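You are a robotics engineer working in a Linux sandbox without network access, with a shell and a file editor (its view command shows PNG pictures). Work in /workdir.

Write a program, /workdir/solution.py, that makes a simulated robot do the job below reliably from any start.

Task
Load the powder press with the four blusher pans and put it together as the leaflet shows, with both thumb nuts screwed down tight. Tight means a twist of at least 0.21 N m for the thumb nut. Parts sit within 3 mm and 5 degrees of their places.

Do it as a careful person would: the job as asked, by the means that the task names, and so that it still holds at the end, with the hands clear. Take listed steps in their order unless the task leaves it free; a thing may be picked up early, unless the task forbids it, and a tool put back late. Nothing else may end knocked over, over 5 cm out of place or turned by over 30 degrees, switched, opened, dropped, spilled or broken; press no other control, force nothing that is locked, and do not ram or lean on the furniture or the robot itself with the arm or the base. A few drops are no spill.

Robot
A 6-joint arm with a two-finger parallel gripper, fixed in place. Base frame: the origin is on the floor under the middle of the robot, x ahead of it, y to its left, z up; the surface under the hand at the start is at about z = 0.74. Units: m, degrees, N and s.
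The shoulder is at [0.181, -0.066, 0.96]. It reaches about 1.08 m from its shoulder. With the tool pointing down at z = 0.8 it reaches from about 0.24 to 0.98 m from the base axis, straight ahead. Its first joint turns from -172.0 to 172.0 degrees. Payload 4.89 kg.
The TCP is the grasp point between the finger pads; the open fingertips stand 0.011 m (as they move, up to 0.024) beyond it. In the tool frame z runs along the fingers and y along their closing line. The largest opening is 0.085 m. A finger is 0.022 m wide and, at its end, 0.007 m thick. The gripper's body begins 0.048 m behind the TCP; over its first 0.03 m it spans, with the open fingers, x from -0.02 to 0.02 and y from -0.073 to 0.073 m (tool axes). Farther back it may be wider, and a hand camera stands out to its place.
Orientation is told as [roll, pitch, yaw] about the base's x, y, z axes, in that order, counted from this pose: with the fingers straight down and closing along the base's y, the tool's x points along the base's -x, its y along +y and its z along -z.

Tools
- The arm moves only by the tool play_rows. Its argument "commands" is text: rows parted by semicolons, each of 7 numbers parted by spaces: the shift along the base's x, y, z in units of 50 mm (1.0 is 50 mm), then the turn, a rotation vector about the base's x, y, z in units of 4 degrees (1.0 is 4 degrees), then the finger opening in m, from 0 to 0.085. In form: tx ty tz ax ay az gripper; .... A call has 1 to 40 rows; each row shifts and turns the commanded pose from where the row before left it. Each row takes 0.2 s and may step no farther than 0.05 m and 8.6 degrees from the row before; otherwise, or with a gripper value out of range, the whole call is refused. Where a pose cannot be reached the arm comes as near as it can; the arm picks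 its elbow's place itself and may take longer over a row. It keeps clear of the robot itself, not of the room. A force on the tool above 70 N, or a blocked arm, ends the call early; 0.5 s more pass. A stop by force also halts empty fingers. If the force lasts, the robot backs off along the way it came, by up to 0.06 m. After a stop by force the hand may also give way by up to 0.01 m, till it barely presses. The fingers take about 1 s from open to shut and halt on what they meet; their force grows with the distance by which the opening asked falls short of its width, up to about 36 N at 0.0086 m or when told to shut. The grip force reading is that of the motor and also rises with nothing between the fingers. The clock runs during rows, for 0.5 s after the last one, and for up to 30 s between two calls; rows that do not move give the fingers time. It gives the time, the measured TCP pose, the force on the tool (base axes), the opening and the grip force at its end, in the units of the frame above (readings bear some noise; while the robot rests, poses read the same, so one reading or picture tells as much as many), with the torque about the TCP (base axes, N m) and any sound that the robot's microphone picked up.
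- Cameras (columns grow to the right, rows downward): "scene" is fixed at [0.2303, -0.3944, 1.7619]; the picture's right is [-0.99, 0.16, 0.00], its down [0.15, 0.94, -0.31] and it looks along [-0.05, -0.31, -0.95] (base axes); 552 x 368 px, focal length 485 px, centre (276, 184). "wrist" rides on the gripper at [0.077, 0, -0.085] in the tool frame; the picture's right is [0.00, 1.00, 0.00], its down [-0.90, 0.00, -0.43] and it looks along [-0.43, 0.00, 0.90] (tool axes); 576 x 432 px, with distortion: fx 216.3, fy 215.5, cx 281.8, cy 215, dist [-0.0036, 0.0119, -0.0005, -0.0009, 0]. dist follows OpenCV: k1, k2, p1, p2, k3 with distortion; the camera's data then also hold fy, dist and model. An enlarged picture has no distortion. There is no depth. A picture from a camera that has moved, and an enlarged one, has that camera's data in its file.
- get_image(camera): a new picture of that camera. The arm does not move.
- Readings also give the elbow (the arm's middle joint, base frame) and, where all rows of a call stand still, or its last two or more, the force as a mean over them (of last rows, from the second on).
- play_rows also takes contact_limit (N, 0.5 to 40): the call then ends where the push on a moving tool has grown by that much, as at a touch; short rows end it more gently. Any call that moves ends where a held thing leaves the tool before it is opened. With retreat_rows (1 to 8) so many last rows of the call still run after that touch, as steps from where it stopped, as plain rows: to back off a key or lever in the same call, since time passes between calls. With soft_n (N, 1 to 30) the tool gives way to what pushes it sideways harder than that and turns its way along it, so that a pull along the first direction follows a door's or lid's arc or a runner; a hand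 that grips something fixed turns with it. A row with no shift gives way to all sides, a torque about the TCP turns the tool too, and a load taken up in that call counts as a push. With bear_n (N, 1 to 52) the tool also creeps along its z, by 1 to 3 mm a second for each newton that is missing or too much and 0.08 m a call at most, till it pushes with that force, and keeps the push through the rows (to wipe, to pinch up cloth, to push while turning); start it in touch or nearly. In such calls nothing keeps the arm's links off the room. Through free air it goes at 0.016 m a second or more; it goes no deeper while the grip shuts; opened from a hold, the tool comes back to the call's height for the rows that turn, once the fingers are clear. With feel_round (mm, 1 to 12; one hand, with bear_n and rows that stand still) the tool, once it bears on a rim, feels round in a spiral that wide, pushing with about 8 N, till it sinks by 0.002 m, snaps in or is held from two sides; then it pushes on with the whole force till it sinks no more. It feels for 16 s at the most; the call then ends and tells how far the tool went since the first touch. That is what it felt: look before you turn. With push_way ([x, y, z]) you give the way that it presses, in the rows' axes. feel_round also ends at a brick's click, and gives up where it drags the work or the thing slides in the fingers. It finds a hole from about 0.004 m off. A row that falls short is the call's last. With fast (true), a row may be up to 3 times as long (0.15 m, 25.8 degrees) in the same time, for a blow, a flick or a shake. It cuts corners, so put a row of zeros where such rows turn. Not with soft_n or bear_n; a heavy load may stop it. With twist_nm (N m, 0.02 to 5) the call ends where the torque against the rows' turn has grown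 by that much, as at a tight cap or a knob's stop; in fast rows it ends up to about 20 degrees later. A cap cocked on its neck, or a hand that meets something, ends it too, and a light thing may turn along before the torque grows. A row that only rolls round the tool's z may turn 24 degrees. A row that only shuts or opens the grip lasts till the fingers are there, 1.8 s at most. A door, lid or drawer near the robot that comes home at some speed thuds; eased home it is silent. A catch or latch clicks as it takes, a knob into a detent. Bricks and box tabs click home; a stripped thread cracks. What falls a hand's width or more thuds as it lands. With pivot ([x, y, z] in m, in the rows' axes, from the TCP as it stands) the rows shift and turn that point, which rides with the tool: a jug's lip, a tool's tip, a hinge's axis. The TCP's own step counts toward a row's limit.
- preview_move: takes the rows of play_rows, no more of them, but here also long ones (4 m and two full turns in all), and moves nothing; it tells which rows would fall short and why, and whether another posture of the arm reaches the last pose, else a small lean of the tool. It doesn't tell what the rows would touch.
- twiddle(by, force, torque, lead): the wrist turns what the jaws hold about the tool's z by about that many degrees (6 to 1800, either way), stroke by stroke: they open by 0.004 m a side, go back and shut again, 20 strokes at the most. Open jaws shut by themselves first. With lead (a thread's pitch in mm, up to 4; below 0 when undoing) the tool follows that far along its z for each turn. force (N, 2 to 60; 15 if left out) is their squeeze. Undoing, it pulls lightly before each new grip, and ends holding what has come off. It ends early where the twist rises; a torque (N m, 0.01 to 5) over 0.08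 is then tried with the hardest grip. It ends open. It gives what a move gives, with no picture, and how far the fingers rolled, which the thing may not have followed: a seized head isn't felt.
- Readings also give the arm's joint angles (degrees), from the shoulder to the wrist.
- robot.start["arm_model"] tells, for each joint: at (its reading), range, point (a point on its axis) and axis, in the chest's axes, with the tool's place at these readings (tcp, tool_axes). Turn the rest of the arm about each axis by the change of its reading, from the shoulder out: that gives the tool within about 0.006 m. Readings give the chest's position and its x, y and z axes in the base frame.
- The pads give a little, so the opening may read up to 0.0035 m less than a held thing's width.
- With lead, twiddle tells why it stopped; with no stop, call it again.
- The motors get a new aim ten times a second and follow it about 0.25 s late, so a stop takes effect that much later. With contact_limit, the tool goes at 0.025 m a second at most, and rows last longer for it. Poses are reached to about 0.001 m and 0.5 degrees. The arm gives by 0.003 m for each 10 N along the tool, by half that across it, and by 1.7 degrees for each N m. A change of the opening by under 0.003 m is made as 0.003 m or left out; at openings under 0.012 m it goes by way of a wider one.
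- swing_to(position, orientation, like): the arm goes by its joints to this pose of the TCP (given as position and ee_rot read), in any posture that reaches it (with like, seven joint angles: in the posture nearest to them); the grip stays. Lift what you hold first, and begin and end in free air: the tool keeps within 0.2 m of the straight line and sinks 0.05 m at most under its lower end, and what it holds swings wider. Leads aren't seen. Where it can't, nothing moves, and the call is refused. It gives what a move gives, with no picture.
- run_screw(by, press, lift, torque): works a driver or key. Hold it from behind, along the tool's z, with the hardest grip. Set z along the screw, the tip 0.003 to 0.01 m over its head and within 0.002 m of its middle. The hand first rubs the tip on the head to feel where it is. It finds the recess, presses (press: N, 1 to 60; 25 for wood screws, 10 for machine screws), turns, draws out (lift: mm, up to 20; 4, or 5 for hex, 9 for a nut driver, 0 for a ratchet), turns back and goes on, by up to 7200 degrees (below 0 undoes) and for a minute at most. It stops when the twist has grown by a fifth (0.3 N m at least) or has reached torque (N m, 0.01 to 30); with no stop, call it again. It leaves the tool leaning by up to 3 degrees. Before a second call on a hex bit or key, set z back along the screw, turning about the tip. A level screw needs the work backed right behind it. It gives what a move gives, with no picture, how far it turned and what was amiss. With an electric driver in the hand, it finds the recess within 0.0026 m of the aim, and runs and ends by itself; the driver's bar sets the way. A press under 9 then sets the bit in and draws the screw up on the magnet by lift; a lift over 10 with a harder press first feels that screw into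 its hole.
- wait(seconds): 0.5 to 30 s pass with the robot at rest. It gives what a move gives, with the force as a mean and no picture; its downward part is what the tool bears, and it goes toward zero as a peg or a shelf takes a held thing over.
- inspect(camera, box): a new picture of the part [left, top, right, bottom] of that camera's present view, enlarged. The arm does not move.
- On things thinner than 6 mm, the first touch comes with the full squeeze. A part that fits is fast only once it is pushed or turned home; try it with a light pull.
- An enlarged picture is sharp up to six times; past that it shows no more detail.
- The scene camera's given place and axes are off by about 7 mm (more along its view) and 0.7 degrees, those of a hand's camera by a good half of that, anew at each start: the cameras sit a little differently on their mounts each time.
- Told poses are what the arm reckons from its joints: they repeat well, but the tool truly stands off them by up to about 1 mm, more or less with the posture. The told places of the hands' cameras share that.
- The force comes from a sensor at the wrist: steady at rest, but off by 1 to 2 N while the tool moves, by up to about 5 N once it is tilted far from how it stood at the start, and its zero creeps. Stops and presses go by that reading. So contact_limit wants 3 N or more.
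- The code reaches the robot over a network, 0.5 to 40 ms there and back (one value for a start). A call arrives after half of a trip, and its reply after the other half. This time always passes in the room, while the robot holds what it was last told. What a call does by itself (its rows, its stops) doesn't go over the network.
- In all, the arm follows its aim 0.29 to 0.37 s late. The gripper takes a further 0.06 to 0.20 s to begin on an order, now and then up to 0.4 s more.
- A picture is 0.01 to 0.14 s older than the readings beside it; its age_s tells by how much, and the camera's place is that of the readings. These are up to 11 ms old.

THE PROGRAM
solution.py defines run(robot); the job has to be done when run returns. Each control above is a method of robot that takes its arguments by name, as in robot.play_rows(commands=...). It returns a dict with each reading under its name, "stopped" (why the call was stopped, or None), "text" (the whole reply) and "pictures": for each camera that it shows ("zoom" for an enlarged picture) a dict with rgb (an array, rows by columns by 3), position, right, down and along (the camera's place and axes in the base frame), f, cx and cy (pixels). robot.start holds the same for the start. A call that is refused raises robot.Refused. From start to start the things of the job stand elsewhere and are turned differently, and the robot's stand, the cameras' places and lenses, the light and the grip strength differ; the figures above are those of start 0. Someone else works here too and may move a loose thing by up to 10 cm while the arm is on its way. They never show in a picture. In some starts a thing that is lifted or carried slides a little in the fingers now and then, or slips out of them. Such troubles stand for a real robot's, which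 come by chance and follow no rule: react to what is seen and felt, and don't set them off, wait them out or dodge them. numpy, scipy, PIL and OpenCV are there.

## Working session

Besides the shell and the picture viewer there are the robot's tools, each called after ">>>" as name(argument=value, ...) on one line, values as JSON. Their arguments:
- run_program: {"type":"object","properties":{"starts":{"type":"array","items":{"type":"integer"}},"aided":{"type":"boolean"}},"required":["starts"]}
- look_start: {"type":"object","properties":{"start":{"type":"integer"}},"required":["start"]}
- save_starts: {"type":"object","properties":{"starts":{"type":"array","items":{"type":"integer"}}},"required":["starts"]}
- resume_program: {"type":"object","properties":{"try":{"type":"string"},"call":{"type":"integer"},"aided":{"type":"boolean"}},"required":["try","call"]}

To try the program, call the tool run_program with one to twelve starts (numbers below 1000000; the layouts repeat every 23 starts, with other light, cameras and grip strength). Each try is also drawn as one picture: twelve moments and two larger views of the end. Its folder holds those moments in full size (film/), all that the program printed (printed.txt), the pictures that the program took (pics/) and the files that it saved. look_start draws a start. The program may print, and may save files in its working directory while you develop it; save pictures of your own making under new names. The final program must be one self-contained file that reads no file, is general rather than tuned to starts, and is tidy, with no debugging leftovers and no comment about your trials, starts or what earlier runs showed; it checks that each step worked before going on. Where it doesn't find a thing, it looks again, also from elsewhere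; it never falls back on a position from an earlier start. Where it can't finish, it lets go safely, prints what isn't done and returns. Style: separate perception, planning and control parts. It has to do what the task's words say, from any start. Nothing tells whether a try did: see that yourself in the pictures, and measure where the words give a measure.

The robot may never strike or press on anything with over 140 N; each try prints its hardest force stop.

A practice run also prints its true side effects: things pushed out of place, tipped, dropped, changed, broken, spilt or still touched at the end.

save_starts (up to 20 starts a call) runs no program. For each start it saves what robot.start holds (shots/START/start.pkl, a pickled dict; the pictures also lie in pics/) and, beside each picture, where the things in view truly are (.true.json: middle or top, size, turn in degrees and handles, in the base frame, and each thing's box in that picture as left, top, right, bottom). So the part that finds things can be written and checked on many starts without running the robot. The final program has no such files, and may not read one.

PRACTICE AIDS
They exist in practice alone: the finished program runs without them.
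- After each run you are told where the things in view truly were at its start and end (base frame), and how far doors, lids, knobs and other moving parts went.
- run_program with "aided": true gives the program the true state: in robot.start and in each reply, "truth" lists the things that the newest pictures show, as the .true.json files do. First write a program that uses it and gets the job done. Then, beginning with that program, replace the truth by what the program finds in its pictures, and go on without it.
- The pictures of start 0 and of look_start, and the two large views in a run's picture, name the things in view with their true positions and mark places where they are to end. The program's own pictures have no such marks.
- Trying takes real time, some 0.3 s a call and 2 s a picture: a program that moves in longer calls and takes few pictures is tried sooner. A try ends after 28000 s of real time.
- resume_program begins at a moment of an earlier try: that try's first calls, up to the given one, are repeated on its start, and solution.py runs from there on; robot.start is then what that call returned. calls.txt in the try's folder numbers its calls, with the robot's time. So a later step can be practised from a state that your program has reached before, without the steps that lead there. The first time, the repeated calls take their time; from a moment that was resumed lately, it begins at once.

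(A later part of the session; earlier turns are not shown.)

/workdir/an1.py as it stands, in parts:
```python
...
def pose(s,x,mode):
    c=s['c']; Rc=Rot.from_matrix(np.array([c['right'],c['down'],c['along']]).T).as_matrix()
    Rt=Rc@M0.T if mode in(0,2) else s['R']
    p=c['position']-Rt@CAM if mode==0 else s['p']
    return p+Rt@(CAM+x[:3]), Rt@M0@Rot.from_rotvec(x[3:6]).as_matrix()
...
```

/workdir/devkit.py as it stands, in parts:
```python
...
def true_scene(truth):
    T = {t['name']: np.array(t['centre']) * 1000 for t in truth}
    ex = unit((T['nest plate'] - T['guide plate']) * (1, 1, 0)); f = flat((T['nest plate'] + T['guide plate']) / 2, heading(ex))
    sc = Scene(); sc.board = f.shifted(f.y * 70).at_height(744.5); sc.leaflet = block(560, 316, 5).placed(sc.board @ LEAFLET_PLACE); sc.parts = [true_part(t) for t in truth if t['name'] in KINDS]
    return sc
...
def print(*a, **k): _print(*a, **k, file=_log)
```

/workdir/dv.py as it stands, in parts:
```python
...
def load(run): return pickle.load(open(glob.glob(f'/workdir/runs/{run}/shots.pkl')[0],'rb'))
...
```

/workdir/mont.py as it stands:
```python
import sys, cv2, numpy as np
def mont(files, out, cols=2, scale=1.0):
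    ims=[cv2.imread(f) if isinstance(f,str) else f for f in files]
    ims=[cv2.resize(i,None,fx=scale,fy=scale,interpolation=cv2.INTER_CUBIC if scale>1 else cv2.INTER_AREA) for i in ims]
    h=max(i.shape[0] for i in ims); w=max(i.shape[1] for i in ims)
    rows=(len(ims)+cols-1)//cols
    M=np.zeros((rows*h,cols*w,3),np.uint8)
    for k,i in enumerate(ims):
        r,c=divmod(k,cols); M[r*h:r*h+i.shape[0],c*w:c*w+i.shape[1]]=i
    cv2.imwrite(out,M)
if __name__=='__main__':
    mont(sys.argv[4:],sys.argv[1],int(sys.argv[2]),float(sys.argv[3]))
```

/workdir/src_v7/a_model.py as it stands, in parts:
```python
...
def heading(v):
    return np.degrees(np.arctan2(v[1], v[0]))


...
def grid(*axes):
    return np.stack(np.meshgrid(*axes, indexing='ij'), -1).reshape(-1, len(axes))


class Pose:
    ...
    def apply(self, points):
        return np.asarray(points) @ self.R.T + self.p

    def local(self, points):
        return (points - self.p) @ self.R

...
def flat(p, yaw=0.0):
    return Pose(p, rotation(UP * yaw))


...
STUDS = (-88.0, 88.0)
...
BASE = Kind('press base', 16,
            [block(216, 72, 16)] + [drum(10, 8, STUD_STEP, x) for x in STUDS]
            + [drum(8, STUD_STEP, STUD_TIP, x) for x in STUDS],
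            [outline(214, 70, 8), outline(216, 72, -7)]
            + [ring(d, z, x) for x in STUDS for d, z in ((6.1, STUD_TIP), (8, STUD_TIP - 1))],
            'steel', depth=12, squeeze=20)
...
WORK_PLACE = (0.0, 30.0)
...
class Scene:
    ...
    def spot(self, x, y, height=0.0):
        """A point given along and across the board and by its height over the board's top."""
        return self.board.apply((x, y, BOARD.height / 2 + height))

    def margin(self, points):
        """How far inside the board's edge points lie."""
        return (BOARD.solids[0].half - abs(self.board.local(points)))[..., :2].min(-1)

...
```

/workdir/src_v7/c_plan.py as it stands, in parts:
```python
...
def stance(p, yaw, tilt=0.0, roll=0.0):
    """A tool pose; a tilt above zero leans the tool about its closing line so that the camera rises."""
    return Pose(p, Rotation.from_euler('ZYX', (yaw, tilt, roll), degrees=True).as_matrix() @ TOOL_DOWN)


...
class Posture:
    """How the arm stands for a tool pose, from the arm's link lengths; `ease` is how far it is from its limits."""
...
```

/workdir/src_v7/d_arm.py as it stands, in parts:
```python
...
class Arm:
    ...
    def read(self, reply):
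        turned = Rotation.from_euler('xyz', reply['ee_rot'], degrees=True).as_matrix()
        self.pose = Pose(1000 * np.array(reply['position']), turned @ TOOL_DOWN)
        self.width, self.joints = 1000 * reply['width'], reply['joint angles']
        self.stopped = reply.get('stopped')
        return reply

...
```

```bash
cd /workdir && cat devkit.py | head -80; cat t30.py; ls shots | tr '\n' ' '
```

```text
# ---------------------------------------------------------------- development only
import pickle, time
np.set_printoptions(precision=2, suppress=True, linewidth=170)
KINDS = {k.name: k for k in (BASE, NEST, GUIDE, BAR, PAN, PUNCH, SLEEVE, WASHER, NUT)}
SHOTS = []
TAG = ['']
class Spy:
    def __init__(s, r): s.r = r; s.start = r.start; s.Refused = r.Refused; s.last = r.start; s.truth = r.start.get('truth', []); s.n = 0; s.npre = 0
    def tell(s, name, kw, o): pass
    def __getattr__(s, name):
        def call(**kw):
            o = getattr(s.r, name)(**kw); s.n += 1; s.npre += name == 'preview_move'
            if 'position' in o: s.last = o
            s.tell(name, kw, o)
            if o.get('truth'): s.truth = o['truth']
            for cam, pic in (o.get('pictures') or {}).items():
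                SHOTS.append(dict(c=pic, cam=kw.get('camera'), tag=TAG[0], p=np.array(s.last['position']), e=s.last['ee_rot'], w=s.last['width'], truth=o.get('truth'), n=s.n))
            return o
        return call
def true_part(t):
    k = KINDS[t['name']]; p = np.array(t['centre']) * 1000
    if k is BASE: p[2] = t['foot_top_z'][1] * 1000 - 73
    R = rotation(UP * t['yaw'])
    if t['tilt'] > 45: R = R @ rotation((90, 0, 0))
    return Part(k, Pose(p, R))
def true_scene(truth):
    T = {t['name']: np.array(t['centre']) * 1000 for t in truth}
    ex = unit((T['nest plate'] - T['guide plate']) * (1, 1, 0)); f = flat((T['nest plate'] + T['guide plate']) / 2, heading(ex))
    sc = Scene(); sc.board = f.shifted(f.y * 70).at_height(744.5); sc.leaflet = block(560, 316, 5).placed(sc.board @ LEAFLET_PLACE); sc.parts = [true_part(t) for t in truth if t['name'] in KINDS]
    return sc
_log = open('log.txt', 'w', buffering=1) if __name__ != '__main__' else None
_print = print
def print(*a, **k): _print(*a, **k, file=_log)
exec(open('dv.py').read())
sc=Scene(); sc.board=flat((130,-737,744.5),0); sc.leaflet=block(428,316,5).placed((sc.board@LEAFLET_PLACE).shifted((18,0,0)))
for yaw in (180,0):
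    sc.to_do=list(STEPS); sc.press=Part(BASE,flat((120,-542.5,748),yaw)); sc.parts=[sc.press]
    for s in STEPS[:-2]: sc.tick_off(*s)
    nut=Part(NUT,flat((160,-647,758))); sc.parts+=[nut,Part(NUT,flat((184,-699,758)))]
    for kind,centre in STEPS[-2:]:
        G=list(itertools.islice(grips(sc,nut,0),6)); print(yaw,centre,[(stance_angles(g.tool).round(),g.rest is None,serves(sc,g,nut,centre)) for g in G[:3]])
        g=G[0]; held=Part(NUT,g.tool.inverse()@nut.pose); body=hand_points(40); ob=sc.obstacles()
        for place in seatings(sc.press,held,centre):
            tool=place@held.pose.inverse(); P=Posture(tool); Q=Posture(tool.shifted(UP*40)); pts=tool.apply(body); low=pts[:,2]<pts[:,2].min()+10
            print('    ',tool.p,stance_angles(tool).round(),'ease %.1f %.1f'%(P.ease,Q.ease),'headroom %.1f %.1f'%(P.headroom,Q.headroom),'swing %.0f twist %.0f'%(P.swing,P.twist),P.strained,'clear %.1f %.1f'%(clearance(pts[~low],ob),clearance(pts[low]+UP*9,ob)))
0 1 10 11 12 13 14 143 15 16 161 162 163 164 165 166 167 168 169 17 170 171 172 18 184 185 186 187 188 189 19 190 191 192 193 194 195 2 20 207 208 209 21 210 211 212 213 214 215 216 217 218 22 230 231 232 233 234 235 236 237 238 239 240 241 253 254 255 256 257 258 259 260 261 262 263 3 4 5 6 7 8 9 
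```

```bash
cd /workdir && cat > t31.py <<'E'
exec(open('dv.py').read())
import json
for s in range(23):
    T=json.load(open(f'shots/{s}/pics/000_scene.true.json'))
    T=T['things'] if isinstance(T,dict) and 'things' in T else T
    try: sc=true_scene(T)
    except Exception as e: print(s,'err',e); continue
    b=[p for p in sc.parts if p.kind is BASE]
    if not b: print(s,'no base'); continue
    b=b[0]; m=sc.margin(b.pose.apply(grid(STUDS,(-15,15),[0])))
    P=[Posture(stance(b.pose.apply((x,0,z)),0)) for x in STUDS for z in (30,150)]
    W=flat(sc.spot(*WORK_PLACE,8),heading(sc.board.x)); Q=[Posture(stance(W.apply((x,0,z)),0)) for x in STUDS for z in (30,150)]
    print(s,'board',sc.board.p[:2].round(),round(heading(sc.board.x)),'base',sc.board.local(b.pose.p)[:2].round(),round(heading(b.pose.x)),'marg %.0f'%m.min(),'head',np.round([p.headroom for p in P]),'slack',np.round([p.slack for p in P]),'| work head %.0f slack %.0f'%(min(p.headroom for p in Q),min(p.slack for p in Q)))
E
python3 t31.py
```

```text
0 board [ 180. -737.] 0 base [ 0. 30.] 180 marg 90 head [65. 57. 62. 53.] slack [182. 158. 212. 187.] | work head 53 slack 158
1 board [ 330. -737.] 0 base [ 0. 30.] -180 marg 90 head [72. 65. 64. 56.] slack [126. 104. 189. 165.] | work head 56 slack 104
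2 board [ 230. -787.] 0 base [ 0. 30.] 180 marg 90 head [73. 66. 68. 60.] slack [119.  97. 158. 134.] | work head 60 slack 97
3 board [429. 613.] 135 base [ 0. 30.] -45 marg 90 head [56. 48. 55. 46.] slack [206. 181. 250. 223.] | work head 46 slack 180
4 board [ 180. -737.] 0 base [10. 91.] -101 marg -45 head [49. 37. 65. 57.] slack [343. 310. 178. 154.] | work head 53 slack 158
5 board [ 130. -737.] 0 base [-18. 107.] -106 marg -61 head [46. 34. 62. 54.] slack [371. 337. 204. 179.] | work head 53 slack 170
6 board [ 180. -737.] 0 base [ 0. 30.] 180 marg 90 head [65. 57. 62. 53.] slack [182. 158. 212. 187.] | work head 53 slack 158
7 board [ 280. -787.] 0 base [ 0. 30.] 180 marg 90 head [75. 69. 69. 61.] slack [101.  80. 151. 127.] | work head 61 slack 80
8 board [ 233. -783.] 0 base [ 13. 101.] 10 marg 4 head [61. 53. 63. 55.] slack [215. 190. 199. 174.] | work head 60 slack 99
9 board [ 330. -737.] 0 base [ 16. 102.] -47 marg -42 head [52. 42. 70. 63.] slack [307. 277. 138. 115.] | work head 56 slack 104
10 board [ 230. -737.] 0 base [-5. 72.] 88 marg -25 head [69. 61. 51. 40.] slack [149. 126. 320. 289.] | work head 54 slack 143
11 board [ 230. -737.] 0 base [-26. 109.] 60 marg -58 head [62. 54. 49. 38.] slack [208. 183. 338. 306.] | work head 54 slack 143
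12 board [ 280. -737.] 0 base [-6. 63.] -105 marg -17 head [54. 44. 70. 63.] slack [286. 257. 136. 114.] | work head 55 slack 125
13 board [ 230. -737.] 0 base [32. 50.] -111 marg -3 head [56. 46. 71. 64.] slack [272. 244. 131. 109.] | work head 54 slack 143
14 board [ 180. -737.] 0 base [-15. 100.] 69 marg -53 head [63. 55. 48. 37.] slack [196. 172. 350. 317.] | work head 53 slack 158
15 board [429. 607.] 135 base [ 0. 30.] -45 marg 90 head [56. 47. 55. 45.] slack [211. 186. 255. 228.] | work head 45 slack 186
16 board [ 230. -737.] 0 base [ 0. 30.] 180 marg 90 head [67. 59. 62. 54.] slack [166. 143. 208. 183.] | work head 54 slack 143
17 board [ 180. -787.] 0 base [ 0. 30.] 180 marg 90 head [71. 64. 67. 60.] slack [134. 111. 161. 138.] | work head 60 slack 111
18 board [ 280. -737.] 0 base [ 5. 55.] 90 marg -8 head [73. 66. 54. 44.] slack [116.  94. 285. 257.] | work head 55 slack 125
19 board [ 230. -737.] 0 base [-5. 81.] -144 marg -10 head [56. 46. 62. 54.] slack [272. 244. 206. 181.] | work head 54 slack 143
20 board [ 180. -737.] 0 base [40. 40.] 91 marg 7 head [73. 66. 54. 44.] slack [117.  95. 291. 262.] | work head 53 slack 158
21 board [ 130. -737.] 0 base [-62.  53.] -90 marg -6 head [50. 40. 69. 62.] slack [325. 294. 147. 124.] | work head 53 slack 170
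22 board [500. 542.] 135 base [-0. 30.] -45 marg 90 head [55. 46. 57. 47.] slack [236. 210. 255. 228.] | work head 46 slack 210
```

```bash
cd /workdir && cat > t32.py <<'E'
exec(open('dv.py').read())
print('      '+' '.join('%4d'%x for x in range(-150,400,30)))
for y in range(-450,-800,-30):
    print('%5d '%y+' '.join('%4.0f'%min(Posture(stance((x,y,z),0)).headroom for z in (790,910)) for x in range(-150,400,30)))
print()
print('      '+' '.join('%4d'%x for x in range(100,700,30)))
for y in range(750,200,-40):
    print('%5d '%y+' '.join('%4.0f'%min(Posture(stance((x,y,z),0)).headroom for z in (790,910)) for x in range(100,700,30)))
E
python3 t32.py; grep -n "steady_base\|free_places" src/*.py
```

```text
      -150 -120  -90  -60  -30    0   30   60   90  120  150  180  210  240  270  300  330  360  390
 -450  -44  -45  -45  -44  -42  -38  -33  -16   21   21   22   23   24   26   27   29   31   33   35
 -480  -40  -40  -40  -38  -36  -32  -25   10   25   25   26   27   28   29   31   32   34   36   38
 -510  -36  -35  -35  -33  -30  -26  -15   29   29   29   30   31   32   33   34   35   37   39   41
 -540  -31  -31  -30  -28  -24  -20   -6   33   33   33   33   34   35   36   37   39   40   42   44
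 -570  -27  -26  -25  -23  -19  -13   12   36   36   37   37   38   39   40   41   42   44   45   47
 -600  -22  -21  -20  -17  -13   -4   36   40   40   40   41   41   42   43   44   45   47   48   50
 -630  -18  -17  -15  -12   -8    5   44   43   44   44   44   45   46   46   48   49   50   52   53
 -660  -13  -12  -10   -7   -1   16   47   47   47   47   48   48   49   50   51   52   54   55   57
 -690   -9   -7   -4   -1    8   37   51   51   51   51   51   52   53   54   55   56   57   59   61
 -720   -4   -2    1    4   15   55   55   55   55   55   55   56   57   57   59   60   61   63   65
 -750    1    4    6   12   23   59   59   59   59   59   59   60   61   61   63   64   65   67   69
 -780    7   10   12   20   43   63   63   63   63   63   64   64   65   66   67   68   70   72   74

       100  130  160  190  220  250  280  310  340  370  400  430  460  490  520  550  580  610  640  670
  750   48   48   49   50   52   53   55   57   59   61   63   66   69   73   77   83   91   92   93   93
  710   42   43   44   45   47   48   50   52   54   56   58   60   63   66   69   73   78   86   93   93
  670   38   39   40   41   42   44   45   47   49   51   53   56   58   61   64   67   71   75   81   90
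  630   33   34   35   36   38   39   41   43   45   47   49   51   54   57   59   62   66   70   74   79
  590   29   30   31   32   33   35   37   39   41   43   45   48   50   53   55   58   62   65   69   73
  550   24   25   26   28   29   31   33   35   37   39   42   44   46   49   52   55   58   61   65   69
  510   19   21   22   23   25   27   29   31   33   36   38   41   43   46   49   52   55   58   61   65
  470   15   16   17   19   21   23   25   27   30   32   35   37   40   43   46   49   52   55   58   61
  430   10   11   13   15   17   19   21   24   26   29   32   35   37   40   43   46   49   52   55   58
  390    4    6    8   10   12   15   17   20   23   26   29   32   35   37   40   43   46   49   52   55
  350   -2    0    2    5    8   11   14   17   20   23   26   29   32   34   37   40   43   46   49   52
  310   -8   -6   -3   -0    3    6   10   13   16   19   22   25   28   31   34   37   40   44   47   50
  270  -16  -13  -10   -6   -3    1    5    9   12   15   19   22   25   29   32   35   38   41   45   48
  230  -26  -22  -18  -13   -9   -5   -1    3    8   11   15   19   23   26   29   33   36   39   43   46
src/c_plan.py:319:def free_places(scene, kind, rest, near, yaws):
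src/e_job.py:353:            place = self.carry((place for place in free_places(self.scene, kind, rest, near, yaws)
src/e_job.py:404:        self.persist(self.steady_base)
src/e_job.py:432:    def steady_base(self, again):
```

```bash
cd /workdir && ls runs | tr '\n' ' '; echo; ls runs/036_start19; sed -n 236,250p runs/036_start19/calls.txt | cut -c1-260; cat mkres.py; cat stress.py; cat tmp/drops.py; cat drv4.py
```

```text
002_start0 003_start0 004_start0 005_start0 006_start0 007_start0 008_start0 009_start0 010_start0 010_start7 011_start24 011_start26 011_start27 011_start28 011_start29 011_start31 011_start32 011_start34 012_start0 012_start34 012_start7 013_start47 013_start48 013_start49 013_start50 013_start51 013_start52 013_start54 013_start55 013_start56 013_start57 014_start51 015_start3 015_start5 016_start5 017_start50 018_start50 019_start50 020_start69 020_start70 020_start74 021_start100 021_start102 021_start103 021_start93 021_start94 021_start95 021_start96 021_start98 021_start99 022_start116 022_start119 022_start120 022_start121 022_start125 022_start126 023_start0 023_start116 023_start119 023_start120 023_start121 023_start125 023_start126 023_start93 023_start94 023_start95 023_start96 023_start98 024_start121 024_start126 024_start138 024_start140 024_start141 024_start145 025_start121 026_start139 026_start142 026_start143 026_start144 026_start146 026_start147 026_start148 026_start149 030_start143 030_start163 030_start188 030_start211 030_start256 031_start139 032_start169 032_start185 032_start187 032_start190 033_start187 034_start12 034_start13 034_start14 034_start15 034_start16 034_start17 036_start18 036_start19 036_start20 036_start21 036_start22 036_start39 
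calls.txt
film
film.png
pics
printed.txt
solution.py
236 261.0 s play_rows
237 261.9 s play_rows
238 263.4 s play_rows
239 263.4 s preview_move
240 264.5 s play_rows
241 264.5 s inspect
242 264.7 s preview_move
243 265.8 s play_rows
244 267.4 s play_rows
245 267.4 s preview_move
246 268.7 s play_rows
247 268.7 s preview_move
248 272.0 s play_rows
249 273.9 s play_rows
250 273.9 s inspect
# mkres.py run step: writes tmp/res.py, a tweak that restores the job's state at that step
import sys,pickle
run,k=sys.argv[1],int(sys.argv[2])
n,d=pickle.load(open(f'runs/{run}/state.pkl','rb'))['states'][k]
open('tmp/res.py','w').write(f'''

def tweak(job):
    restore(job, {d!r})
    job.lookout.get_bearings = lambda: None
    job.steady_base = lambda again: None
''')
print('call',n)


def stress(self):
    arm, sc = self.arm, self.scene
    kind, centre = sc.to_do[0]
    def recover(again):
        self.lookout.refind_press(); self.lookout.search(kind); self.fetch(kind, centre)
    self.persist(lambda again: recover(1) if again else self.fetch(kind, centre))
    for x, y, h, yaw, roll in DROPS:
        R = sc.board.R @ rotation(UP * yaw) @ rotation((roll, 0, 0)); flip = FLIP if arm.held.pose.z[2] > 0 else Pose()
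        try:
            ok = self.pilot.go(Pose(sc.spot(x, y, h), R) @ flat((0, 0, 0), t) @ flip @ arm.held.pose.inverse() for t in (0, 180))
            if not ok: say('@@ no way to drop', x, y); continue
            arm.fingers(arm.width + 12); arm.held = None
        except Trouble: pass
        self.pilot.rise(40); self.arm.picture((0, 0, *WRIST_SIZE))
        say('@@ DROP', x, y, h, yaw, roll, [(np.round(sc.board.local(1000 * np.array(t['centre']))), t['tilt'], t['yaw']) for t in R_[0].truth if t['name'] == kind.name])
        t0 = R_[0].last['t']
        self.persist(recover); NOTES.append('ok %d s' % (R_[0].last['t'] - t0))
    while sc.to_do[0][0] is kind:
        def rest(again):
            if again: return self.fit_next(True)
            self.bring_plate(centre); self.lower_plate(centre); arm.let_go(max(arm.opening, arm.width + 9), 70); self.finish(kind, centre, True)
        self.persist(rest)
Job.do = stress
DROPS = [(0, -85, 60, 0, 0), (0, -33, 110, 0, 0), (0, -20, 110, 0, 0), (0, -10, 110, 0, 0), (0, 0, 110, 0, 0), (0, 10, 110, 0, 0), (0, 55, 110, 0, 0),
         (20, 170, 40, 0, 65), (0, -124, 50, 0, 0), (30, 5, 110, 15, 0)]

import traceback, functools, re
R_ = [None]; DEPTH = [0]; STATES = {}
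def say(*w):
    r = R_[0]; print('%5.0f/%4d' % (r.last['t'], r.n), ' ' * DEPTH[0], *w)
def short(x):
    if isinstance(x, Part):
        return '<%s %s tilt %.1f yaw %.1f s %.2f%s>' % (x.kind.name, x.pose.p, angle_between(x.pose.z, UP), heading(x.pose.x), x.score, err(x))
    if isinstance(x, Kind): return x.name
    if isinstance(x, Pose): return '[%s yaw %.1f]' % (x.p, heading(x.x))
    if isinstance(x, Grip): return 'Grip(%s %s rest %s open %.0f cost %.1f)' % (x.tool.p, stance_angles(x.tool), x.rest is not None, x.opening, x.cost)
    if isinstance(x, (list, tuple)) and len(x) and isinstance(x[0], View): return '%d views' % len(x)
    if isinstance(x, np.ndarray) and x.ndim > 1: return 'M'
    if isinstance(x, (int, float, str, bool, tuple, type(None), np.ndarray, np.bool_)): return str(x)
    return type(x).__name__
def err(part):
    ts = [true_part(t) for t in R_[0].truth if t['name'] == part.kind.name]
    if not ts or part.pose.p[2] < 500: return ''
    t = min(ts, key=lambda t: np.linalg.norm(t.pose.p - part.pose.p))
    return ' err %s' % (part.pose.p - t.pose.p) + ('' if part.kind.round else ' %.1f' % (wrap(2 * (heading(part.pose.x) - heading(t.pose.x))) / 2))
def trace(cls, name, before=False, after=None):
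    f = getattr(cls, name)
    @functools.wraps(f)
    def g(self, *a, **k):
        if before: say(name, *map(short, a)); TAG[0] = name
        DEPTH[0] += before
        try:
            out = f(self, *a, **k)
        except Trouble as e:
            if not getattr(e, 'told', 0): say('!! TROUBLE in', name, repr(e)); e.told = 1
            raise
        finally:
            DEPTH[0] -= before
        if after: 
            w = after(self, out, *a, **k)
            if w is not None: say(name, '->', w)
        return out
    setattr(cls, name, g)
def dump(job):
    sc = job.scene; P = lambda p: (p.p.tolist(), p.R.tolist())
    return dict(mount=P(job.arm.mount), board=P(sc.board), leaflet=(P(sc.leaflet.pose), sc.leaflet.half.tolist()), press=P(sc.press.pose),
                todo=[STEPS.index(s) for s in sc.to_do], parts=[(p.kind.name, P(p.pose), float(p.score)) for p in sc.parts if p is not sc.press])
def restore(job, d):
    sc = job.scene; job.arm.mount = Pose(*d['mount']); sc.board = Pose(*d['board']); sc.leaflet = Solid(Pose(*d['leaflet'][0]), np.array(d['leaflet'][1]))
    sc.press = Part(BASE, Pose(*d['press']), 1.0); sc.parts = [sc.press] + [Part(KINDS[n], Pose(*p), s) for n, p, s in d['parts']]
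    for i, s in enumerate(STEPS):
        if i not in d['todo']: sc.tick_off(*s)
def listing(self, out, *a):
    return ''.join('\n' + ' ' * 16 + short(p) for p in self.scene.parts)
def heldtxt(self, out, *a):
    h = self.arm.held; w = Part(h.kind, self.arm.pose @ h.pose, h.score)
    return 'in hand %s swing %.1f w %.1f %s' % (h.pose.p, angle_between(h.pose.z, -UP), self.arm.width, short(w))
trace(Arm, 'creep', after=lambda s, o, goal, force, **k: 'touched %s miss %s F %s' % (o, s.pose.p - goal.p, np.array(R_[0].last['contact_force'])))
trace(Arm, 'twist', after=lambda s, o, *a: '%s %s z %.1f | %s' % (a, o, s.pose.p[2], R_[0].last['text'].strip().split(chr(10))[-1][:200] if not o else ''))
trace(Pilot, 'travel', after=lambda s, o, goal, *a: None if o else 'no way to %s %s' % (goal.p, stance_angles(goal)))
trace(Pilot, 'go', after=lambda s, o, *a: None if o else 'NO GOAL')
trace(Pilot, 'rise')
trace(Lookout, 'get_bearings', True, listing)
trace(Lookout, 'calibrate_camera', True, lambda s, o: '%s mount %s' % (short(o), s.arm.mount.p))
trace(Lookout, 'search', True, listing)
trace(Lookout, 'search_on', True, lambda s, o, *a: ' '.join(map(short, o)))
trace(Lookout, 'refind', after=lambda s, o, part, *a: '%s %s' % (o, short(part)))
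trace(Lookout, 'confirm')
trace(Lookout, 'check_hand', after=heldtxt)
trace(Lookout, 'press_in', after=lambda s, o, *a, **k: short(Part(BASE, o)))
trace(Lookout, 'inspect_seat', after=lambda s, o, kind, centre: '%s %s press %s' % (short(o), o and o.pose.p - s.scene.seat(centre).p, short(Part(BASE, s.scene.press.pose))))
trace(Handler, 'choose_grip', after=lambda s, o, *a: short(o))
for n in ('take', 'shove', 'set_down', 'free_hand', 'let_down_here'): trace(Handler, n, True)
for n in ('line_up', 'reach_in', 'carry'): trace(Handler, n)
for n in ('steady_base', 'insert', 'straddle', 'centre_and_lower', 'bring_plate', 'lower_plate', 'screw_down', 'check_nuts', 'leave'): trace(Job, n, True)
trace(Job, 'finish', True, lambda s, o, *a, **k: str(o))
_fit = Job.fit_next
def fit_next(self, again):
    k = STEPS.index(self.scene.to_do[0])
    say('=== STEP', k, self.scene.to_do[0][0].name, 'AGAIN' if again else '', 'wall %.0f cpu %.0f' % (time.time() - T0, time.process_time()))
    if not again: STATES[k] = (R_[0].n, dump(self))
    NOTES.extend(['again@%d' % k] * again)
    try: return _fit(self, again)
    except Trouble as e:
        if not getattr(e, 'told', 0): say('!! TROUBLE', repr(e))
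        NOTES.append(str(e)[:45]); raise
Job.fit_next = fit_next
NOTES = []; T0 = time.time()
def tell(s, name, kw, o):
    t = o.get('text', '')
    if name == 'preview_move':
        if 'every row is in reach' not in t: say('preview:', re.sub(r'\s+', ' ', t)[:170])
        return
    if name in ('inspect', 'get_image'): return
    if (o.get('stopped') and 'contact_limit' not in kw and name != 'twiddle') or 'out of reach' in t or 'left the tool' in t or 'sound' in t.lower() and 'sound: none' not in t.lower() or '70' in str(o.get('stopped')):
        say('## ', name, o.get('stopped'), '|', re.sub(r'\s+', ' ', t)[:420])
Spy.tell = tell
_run = run
def run(robot):
    r = R_[0] = Spy(robot); jobs = []
    init = Job.__init__
    def keep(self, robot):
        init(self, robot); jobs.append(self); globals().get('tweak', lambda j: None)(self)
    Job.__init__ = keep
    try:
        _run(r)
    except Exception as e:
        print(traceback.format_exc()); _print('CRASH', repr(e))
    finally:
        j = jobs[0]; _print('left', len(j.scene.to_do), 'calls', r.n, 'previews', r.npre, 'wall %.0f' % (time.time() - T0), NOTES)
        pickle.dump(dict(mount=(j.arm.mount.p, j.arm.mount.R), states=STATES), open('state.pkl', 'wb'))
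        pickle.dump(SHOTS, open('shots.pkl', 'wb')); print('wall', time.time() - T0, r.last['t'])
```

```bash
cd /workdir && grep -h -B3 "left the tool" runs/0[23]*/log.txt | grep "left the tool" | sed 's/.*position: \[\([^]]*\)\].*/\1/' | head -50; grep -B6 -A3 "left the tool" runs/033_start187/log.txt | cut -c1-330 | head -40; ls runs/026_start14*/state.pkl runs/030*/state.pkl
```

```text
-0.0002, 0.0, 0.96
-0.0002, 0.0, 0.96
-0.0002, 0.0, 0.96
-0.0002, 0.0, 0.96
0.0001, -0.0001, 0.96
-0.0, 0.0, 0.96
-0.0002, 0.0001, 0.9599
0.0, 0.0001, 0.96
-0.0001, 0.0001, 0.9602
-0.0, 0.0001, 0.96
-0.0, 0.0001, 0.96
-0.0, -0.0001, 0.96
-0.0001, -0.0001, 0.9599
-0.0001, -0.0001, 0.9599
-0.0001, -0.0001, 0.9599
-0.0001, -0.0001, 0.9599
0.0, 0.0002, 0.9601
-0.0003, -0.0001, 0.96
-0.0001, -0.0, 0.96
-0.0001, -0.0, 0.96
-0.0001, -0.0, 0.96
0.0002, -0.0002, 0.9598
0.0002, -0.0002, 0.9598
0.0002, -0.0002, 0.9598
-0.0001, -0.0001, 0.9599
-0.0001, -0.0001, 0.9599
runs/026_start142/state.pkl
runs/026_start143/state.pkl
runs/026_start144/state.pkl
runs/026_start146/state.pkl
runs/026_start147/state.pkl
runs/026_start148/state.pkl
runs/026_start149/state.pklgrep: runs/033_start187/log.txt: No such file or directory
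ls: cannot access 'runs/030*/state.pkl': No such file or directory
```

```bash
cd /workdir && grep -h -B3 "left the tool" runs/02[1-6]*/log.txt | cut -c1-230 | head -120; ls runs/033_start187 runs/030_start143
```

```text
  475/ 513   creep -> touched False miss [0.37 0.09 0.17] F [ 1.   2.  -0.4]
  478/ 517   check_hand -> in hand [-1.51 -0.1  23.96] swing 139.8 w 17.2 <stop sleeve [  89.57 -581.49  772.97] tilt 89.7 yaw 81.8 s 0.69 err [-0.43 -0.49 -0.03]>
  478/ 517  set_down M
  482/ 520   ##  play_rows stopped in row 13: the held thing left the tool; the commanded pose is now the measured one | t: 482.5 position: [0.1814, -0.6344, 0.8104] ee_rot: [-0.2, -0.8, -5.4] contact_force: [-0.5, 0.7, -0.6] torq
--
  816/ 820   creep -> touched False miss [ 0.05 -0.75  0.52] F [-0.7  0.3  0.1]
  818/ 822   creep -> touched False miss [ 0.05 -0.65  0.62] F [-0.5  0.4  0.2]
  820/ 824   creep -> touched False miss [0.15 0.45 0.22] F [-0.7  0.7  0.5]
  824/ 827   ##  play_rows stopped in row 2: the held thing left the tool; the commanded pose is now the measured one | t: 823.5 position: [0.4384, -0.6576, 0.8094] ee_rot: [0.0, 0.1, 15.0] contact_force: [-0.8, 0.8, 0.3] torque: 
--
  888/ 884   creep -> touched False miss [ 0.27 -0.4   0.25] F [-0.4  0.7  0.8]
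  892/ 888   check_hand -> in hand [ 4.76 -0.43 32.65] swing 8.6 w 17.6 <thick washer [ 433.8  -659.68  776.63] tilt 8.3 yaw -0.2 s 0.49 err [-4.2  -2.68 13.63]>
  892/ 888  insert (88.0, 0, 58)
  892/ 890   ##  play_rows stopped in row 1: the held thing left the tool; the commanded pose is now the measured one | t: 892.5 position: [0.438, -0.6582, 0.8098] ee_rot: [-0.1, -0.3, 15.2] contact_force: [-0.6, 0.9, 0.2] torque:
--
 1283/1042   creep -> touched False miss [0.69 0.49 0.82] F [-0.7  0.5  1. ]
 1286/1046   check_hand -> in hand [-0.06 -0.16 20.77] swing 0.5 w 31.2 <thumb nut [ 350.76 -673.34  782.23] tilt 0.6 yaw -0.0 s 0.73 err [ 0.76 -0.34 -0.77]>
 1286/1046  insert (88.0, 0, 69)
 1288/1048   ##  play_rows stopped in row 1: the held thing left the tool; the commanded pose is now the measured one | t: 1287.7 position: [0.3508, -0.6731, 0.8142] ee_rot: [0.0, 0.1, 14.9] contact_force: [-0.4, 0.1, 0.2] torque:
--
  150/ 135   inspect_seat -> <nest plate [ 329.48 -702.11  796.45] tilt 7.1 yaw -1.6 s 0.45 err [ 0.48 -0.11  0.45] -0.6> [ 0.69  0.5  30.34] press <press base [ 328.78 -702.61  756.11] tilt 0.0 yaw -1.3 s 0.00 err [-0.22 -0.61 -0
  150/ 135   press_level <nest plate [ 329.48 -702.11  796.45] tilt 7.1 yaw -1.6 s 0.45 err [ 0.48 -0.11  0.45] -0.6> (0, 0, 10)
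  150/ 135    straddle <nest plate [ 329.48 -702.11  796.45] tilt 7.1 yaw -1.6 s 0.45 err [ 0.48 -0.11  0.45] -0.6> (0, 0, 10) 0 32.0 -58 766.1096038550374
  157/ 139     ##  play_rows stopped in row 2: the held thing left the tool; the commanded pose is now the measured one | t: 157.2 position: [0.2716, -0.7026, 0.8204] ee_rot: [0.8, 0.3, 178.3] contact_force: [2.3, -3.6, -0.2] torq
--
  227/ 218   press_level <nest plate [ 315.77 -713.38  796.72] tilt 6.3 yaw 1.7 s 0.46 err [-0.23 -0.38  0.72] -0.3> (0, 0, 10)
  227/ 218    straddle <nest plate [ 315.77 -713.38  796.72] tilt 6.3 yaw 1.7 s 0.46 err [-0.23 -0.38  0.72] -0.3> (0, 0, 10) 0 32.0 -58 766.0514056145428
  233/ 222     creep -> touched True miss [-0.54 -1.41 39.95] F [-0.1 -3.8  4.3]
  236/ 224    ##  play_rows stopped in row 1: the held thing left the tool; the commanded pose is now the measured one | t: 235.5 position: [0.257, -0.714, 0.8363] ee_rot: [0.3, 0.2, -178.2] contact_force: [-0.6, 0.0, -0.1] torque
--
  230/ 226   creep -> touched False miss [-0.05 -0.04 -0.17] F [-0.2 -0.1  0.1]
  233/ 230   check_hand -> in hand [-1.21 -0.01 22.85] swing 3.2 w 26.0 <blusher pan [ 531.16 -782.46  786.19] tilt 0.7 yaw 0.0 s 0.51 err [ 1.16 -0.46 -2.81]>
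  233/ 230  insert (54.0, 0, 10.25)
  236/ 233   ##  play_rows stopped in row 6: the held thing left the tool; the commanded pose is now the measured one | t: 236.3 position: [0.2812, -0.7577, 0.8885] ee_rot: [0.0, -3.5, -0.2] contact_force: [0.4, 0.3, -0.2] torque:
--
   83/  68    creep -> touched False miss [-0.49 -0.25 -0.01] F [ 0.3 -0.2  0.8]
   86/  72    check_hand -> in hand [ 0.29 -0.12 12.  ] swing 0.9 w 71.9 <press base [ 189.58 -646.08  778.5 ] tilt 0.8 yaw 78.7 s 0.79 err [ 0.58 -0.08 -2.5 ] -0.3>
   86/  72   set_down M (0.0, 30.0) (0, 180, 15, -15, 165, 195)
   91/  75    ##  play_rows stopped in row 9: the held thing left the tool; the commanded pose is now the measured one | t: 91.0 position: [0.1733, -0.5597, 0.8442] ee_rot: [0.2, 0.6, -167.4] contact_force: [-0.3, -0.4, 0.1] torqu
--
  498/ 503   creep -> touched False miss [ 0.09 -0.65  0.27] F [-0.1  0.2  1.6]
  500/ 507   check_hand -> in hand [ 1.26  0.02 21.08] swing 24.5 w 17.6 <stop sleeve [ 443.3  -913.78  776.43] tilt 0.6 yaw 0.0 s 0.71 err [ 1.3  -0.78  0.43]>
  500/ 507  set_down M
  502/ 509   ##  play_rows stopped in row 2: the held thing left the tool; the commanded pose is now the measured one | t: 501.5 position: [0.4455, -0.906, 0.8556] ee_rot: [0.0, -24.2, -105.0] contact_force: [-0.6, -0.1, 1.3] torq
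--
  273/ 240   creep -> touched False miss [ 0.69  0.06 -0.6 ] F [-0.9  0.9  0.5]
  276/ 244   check_hand -> in hand [-1.01 -0.   23.04] swing 0.8 w 26.0 <blusher pan [ 375.97 -732.08  787.75] tilt 0.5 yaw -0.0 s 0.70 err [-0.03 -0.08 -0.25]>
  276/ 244  insert (-18.0, 0, 10.25)
  277/ 246   ##  play_rows stopped in row 4: the held thing left the tool; the commanded pose is now the measured one | t: 277.1 position: [0.2698, -0.6419, 0.8108] ee_rot: [0.3, 0.3, -179.9] contact_force: [-0.9, 0.6, 0.5] torque
--
  681/ 654   creep -> touched False miss [-0.3  -0.21 -0.32] F [-1.4  2.   1.8]
  684/ 658   check_hand -> in hand [-1.4  -0.02 19.22] swing 120.1 w 24.4 <punch [-135.03 -569.28  777.76] tilt 90.1 yaw -97.8 s 0.70 err [-0.03 -0.28  0.76]>
  684/ 658  set_down M
  694/ 663   ##  play_rows stopped in row 33: the held thing left the tool; the commanded pose is now the measured one | t: 694.3 position: [0.1643, -0.629, 0.8503] ee_rot: [0.0, 44.6, -20.4] contact_force: [-2.0, -1.0, 0.8] torqu
--
  525/ 551   creep -> touched False miss [-0.21  0.39 -0.98] F [1.4 0.  1. ]
  528/ 555   check_hand -> in hand [-0.45 -0.04 22.69] swing 0.6 w 26.1 <pressure bar [ 180.09 -841.78  788.52] tilt 0.5 yaw -0.0 s 0.88 err [ 0.09  0.22 -0.48] -0.0>
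  528/ 555  bring_plate (0, 0, 50)
  530/ 558   ##  play_rows stopped in row 4: the held thing left the tool; the commanded pose is now the measured one | t: 530.2 position: [0.1796, -0.7711, 0.8822] ee_rot: [-0.3, -0.4, 0.1] contact_force: [0.9, 0.1, 0.0] torque: 
--
  498/ 494   choose_grip -> Grip([ 625.03 -614.94  780.75] [ 0. -0.  0.] rest False open 32 cost 0.0)
  500/ 497   refind -> True <stop sleeve [ 624.86 -615.27  758.81] tilt 0.0 yaw -0.0 s 0.77 err [-0.14 -0.27 -0.19]>
  505/ 500   creep -> touched False miss [ 0.04  0.37 -0.21] F [0.3 0.2 0.2]
  509/ 503   ##  play_rows stopped in row 2: the held thing left the tool; the commanded pose is now the measured one | t: 508.7 position: [0.6248, -0.6149, 0.8067] ee_rot: [0.0, 0.1, 0.0] contact_force: [-0.1, -0.6, -1.0] torque:
--
  623/ 603   creep -> touched False miss [ 0.69 -0.54  0.18] F [ 0.4 -0.3 -0.3]
  626/ 607   check_hand -> in hand [ 0.78 -0.22 22.34] swing 1.2 w 25.9 <pressure bar [ 329.99 -842.55  788.47] tilt 0.5 yaw -0.5 s 0.85 err [-0.01 -0.55 -1.53] -0.5>
  626/ 607  bring_plate (0, 0, 50)
  628/ 610   ##  play_rows stopped in row 4: the held thing left the tool; the commanded pose is now the measured one | t: 628.5 position: [0.3306, -0.7732, 0.882] ee_rot: [1.0, 0.0, 0.1] contact_force: [0.1, -0.9, -0.5] torque: [
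--
  139/ 102   creep -> touched False miss [-0.76  0.2   0.13] F [ 0.3 -0.3  0.5]
  142/ 106   check_hand -> in hand [-0.78  0.12 17.84] swing 0.0 w 51.9 <nest plate [ 404.58 -807.07  785.96] tilt 0.0 yaw 0.0 s 0.68 err [-0.42 -0.07 -0.04] 0.0>
  142/ 106  bring_plate (0, 0, 10)
  145/ 109   ##  play_rows stopped in row 8: the held thing left the tool; the commanded pose is now the measured one | t: 145.4 position: [0.1692, -0.6068, 0.8647] ee_rot: [-0.2, -0.2, 0.6] contact_force: [0.2, 0.0, 0.2] torque: 
--
  696/ 667   choose_grip -> Grip([ 179.28 -841.81  786.32] [ 0.08 -0.    0.  ] rest False open 40 cost 0.0)
  698/ 670   refind -> True <pressure bar [ 179.58 -841.71  765.55] tilt 0.0 yaw 0.0 s 0.71 err [-0.42  0.29  0.55] 0.0>
  703/ 673   creep -> touched False miss [ 0.12  0.01 -0.35] F [-0.1  0.1  0. ]
  706/ 676   ##  play_rows stopped in row 2: the held thing left the tool; the commanded pose is now the measured one | t: 706.5 position: [0.1798, -0.8416, 0.8111] ee_rot: [0.0, 0.0, 0.0] contact_force: [0.1, 0.2, -0.7] torque: [
--
  854/ 746   creep -> touched False miss [-0.68 -0.19  0.04] F [-0.3 -0.4  0.5]
  858/ 750   check_hand -> in hand [-0.96  0.11 22.39] swing 0.4 w 21.3 <thick washer [  25.42 -701.85  786.71] tilt 0.1 yaw -0.0 s 0.79 err [-0.58  0.15 -1.29]>
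  858/ 750  insert (88.0, 0, 58)
  860/ 752   ##  play_rows stopped in row 2: the held thing left the tool; the commanded pose is now the measured one | t: 859.5 position: [0.0245, -0.7023, 0.888] ee_rot: [0.1, -0.3, 15.2] contact_force: [0.3, -0.7, -0.6] torque:
--
  512/ 550   creep -> touched False miss [ 0.22  0.02 -0.27] F [0.1 0.3 0.7]
  515/ 554   check_hand -> in hand [-0.9   0.11 23.07] swing 0.9 w 18.0 <stop sleeve [ -14.25 -698.84  783.83] tilt 1.0 yaw 0.0 s 0.77 err [-0.25  0.16 -0.17]>
  515/ 554  insert (88.0, 0, 34)
  517/ 557   ##  play_rows stopped in row 6: the held thing left the tool; the commanded pose is now the measured one | t: 517.3 position: [0.2231, -0.6811, 0.8735] ee_rot: [-0.1, -1.2, 164.6] contact_force: [-0.1, 0.1, 0.4] torqu
--
  629/ 651   creep -> touched False miss [ 0.58 -0.67 -0.05] F [0.1 0.1 0.5]
  632/ 655   check_hand -> in hand [-0.29  0.11 22.27] swing 0.9 w 18.0 <stop sleeve [ 362.05 -644.8   784.03] tilt 1.0 yaw -0.0 s 0.72 err [0.05 0.2  0.03]>
  632/ 655  insert (88.0, 0, 34)
  634/ 657   ##  play_rows stopped in row 2: the held thing left the tool; the commanded pose is now the measured one | t: 633.8 position: [0.3619, -0.6442, 0.8563] ee_rot: [0.0, 0.0, -135.1] contact_force: [0.1, 0.1, 0.0] torque:
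--
  610/ 586   creep -> touched False miss [ 0.43 -0.31 -0.75] F [-0.2  0.3  0.1]
  613/ 590   check_hand -> in hand [ 0.27 -0.31 22.18] swing 0.4 w 26.0 <pressure bar [ 230.09 -842.51  789.12] tilt 0.5 yaw -0.2 s 0.85 err [ 0.09 -0.51 -0.88] -0.2>
  613/ 590  bring_plate (0, 0, 50)
  616/ 593   ##  play_rows stopped in row 5: the held thing left the tool; the commanded pose is now the measured one | t: 616.4 position: [0.2215, -0.6502, 0.8614] ee_rot: [-0.1, -0.5, -0.1] contact_force: [0.1, 0.3, -0.2] torque
--
  705/ 652   choose_grip -> Grip([ 226.17 -750.07  776.25] [-0.39 -0.   -0.  ] rest False open 40 cost 0.0)
  708/ 655   refind -> True <pressure bar [ 226.72 -750.34  755.41] tilt 0.0 yaw -0.2 s 0.72 err [ 0.72 -0.34  0.41] -0.2>
  713/ 658   creep -> touched False miss [ 0.08 -0.16 -0.11] F [-0.2  0.5  0.3]
  716/ 661   ##  play_rows stopped in row 2: the held thing left the tool; the commanded pose is now the measured one | t: 716.5 position: [0.2267, -0.7504, 0.8016] ee_rot: [0.1, 0.0, -0.2] contact_force: [-0.3, 0.6, -0.7] torque:
--
  523/ 528   choose_grip -> Grip([  89.99 -598.26  765.85] [-89.55  50.    -0.  ] rest True open 32 cost 4.1)
  524/ 531   refind -> True <stop sleeve [  89.85 -580.7   748.4 ] tilt 90.0 yaw 0.3 s 0.68 err [-0.15  0.3  -0.6 ]>
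  529/ 534   creep -> touched False miss [-0.34  0.22 -0.06] F [-1.5 -1.8 -0.9]
  532/ 537   ##  play_rows stopped in row 2: the held thing left the tool; the commanded pose is now the measured one | t: 532.2 position: [0.0903, -0.5979, 0.7905] ee_rot: [-0.1, 49.9, -89.8] contact_force: [-2.0, -1.4, -1.3] tor
--
  740/ 731   creep -> touched False miss [ 0.32 -0.47 -0.18] F [-0.7  0.1  0.7]
  742/ 735   check_hand -> in hand [ 0.66 -0.05 22.84] swing 0.3 w 26.0 <pressure bar [ 230.54 -842.35  789.06] tilt 0.3 yaw 0.0 s 0.85 err [ 0.54 -0.35 -0.94] 0.0>
  742/ 735  bring_plate (0, 0, 50)
  744/ 738   ##  play_rows stopped in row 4: the held thing left the tool; the commanded pose is now the measured one | t: 744.4 position: [0.234, -0.703, 0.845] ee_rot: [-0.1, -0.2, 8.0] contact_force: [-0.4, 0.3, 1.0] torque: [-
--
  848/ 837   choose_grip -> Grip([  22.72 -656.96  783.46] [-165.   -0.    0.] rest False open 36 cost 0.0)
  850/ 840   refind -> True <thick washer [  22.68 -657.    763.75] tilt 0.0 yaw -0.0 s 0.75 err [0.68 0.   0.75]>
  855/ 843   creep -> touched False miss [ 0.22 -0.7   0.2 ] F [-0.6  0.5  1.1]
  858/ 846   ##  play_rows stopped in row 2: the held thing left the tool; the commanded pose is now the measured one | t: 857.6 position: [0.0232, -0.6565, 0.8104] ee_rot: [0.0, 0.2, -165.4] contact_force: [-0.1, 0.4, 0.3] torque
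runs/030_start143:
calls.txt
film
film.png
pics
printed.txt
solution.py

runs/033_start187:
calls.txt
film
film.png
pics
printed.txt
solution.py
```

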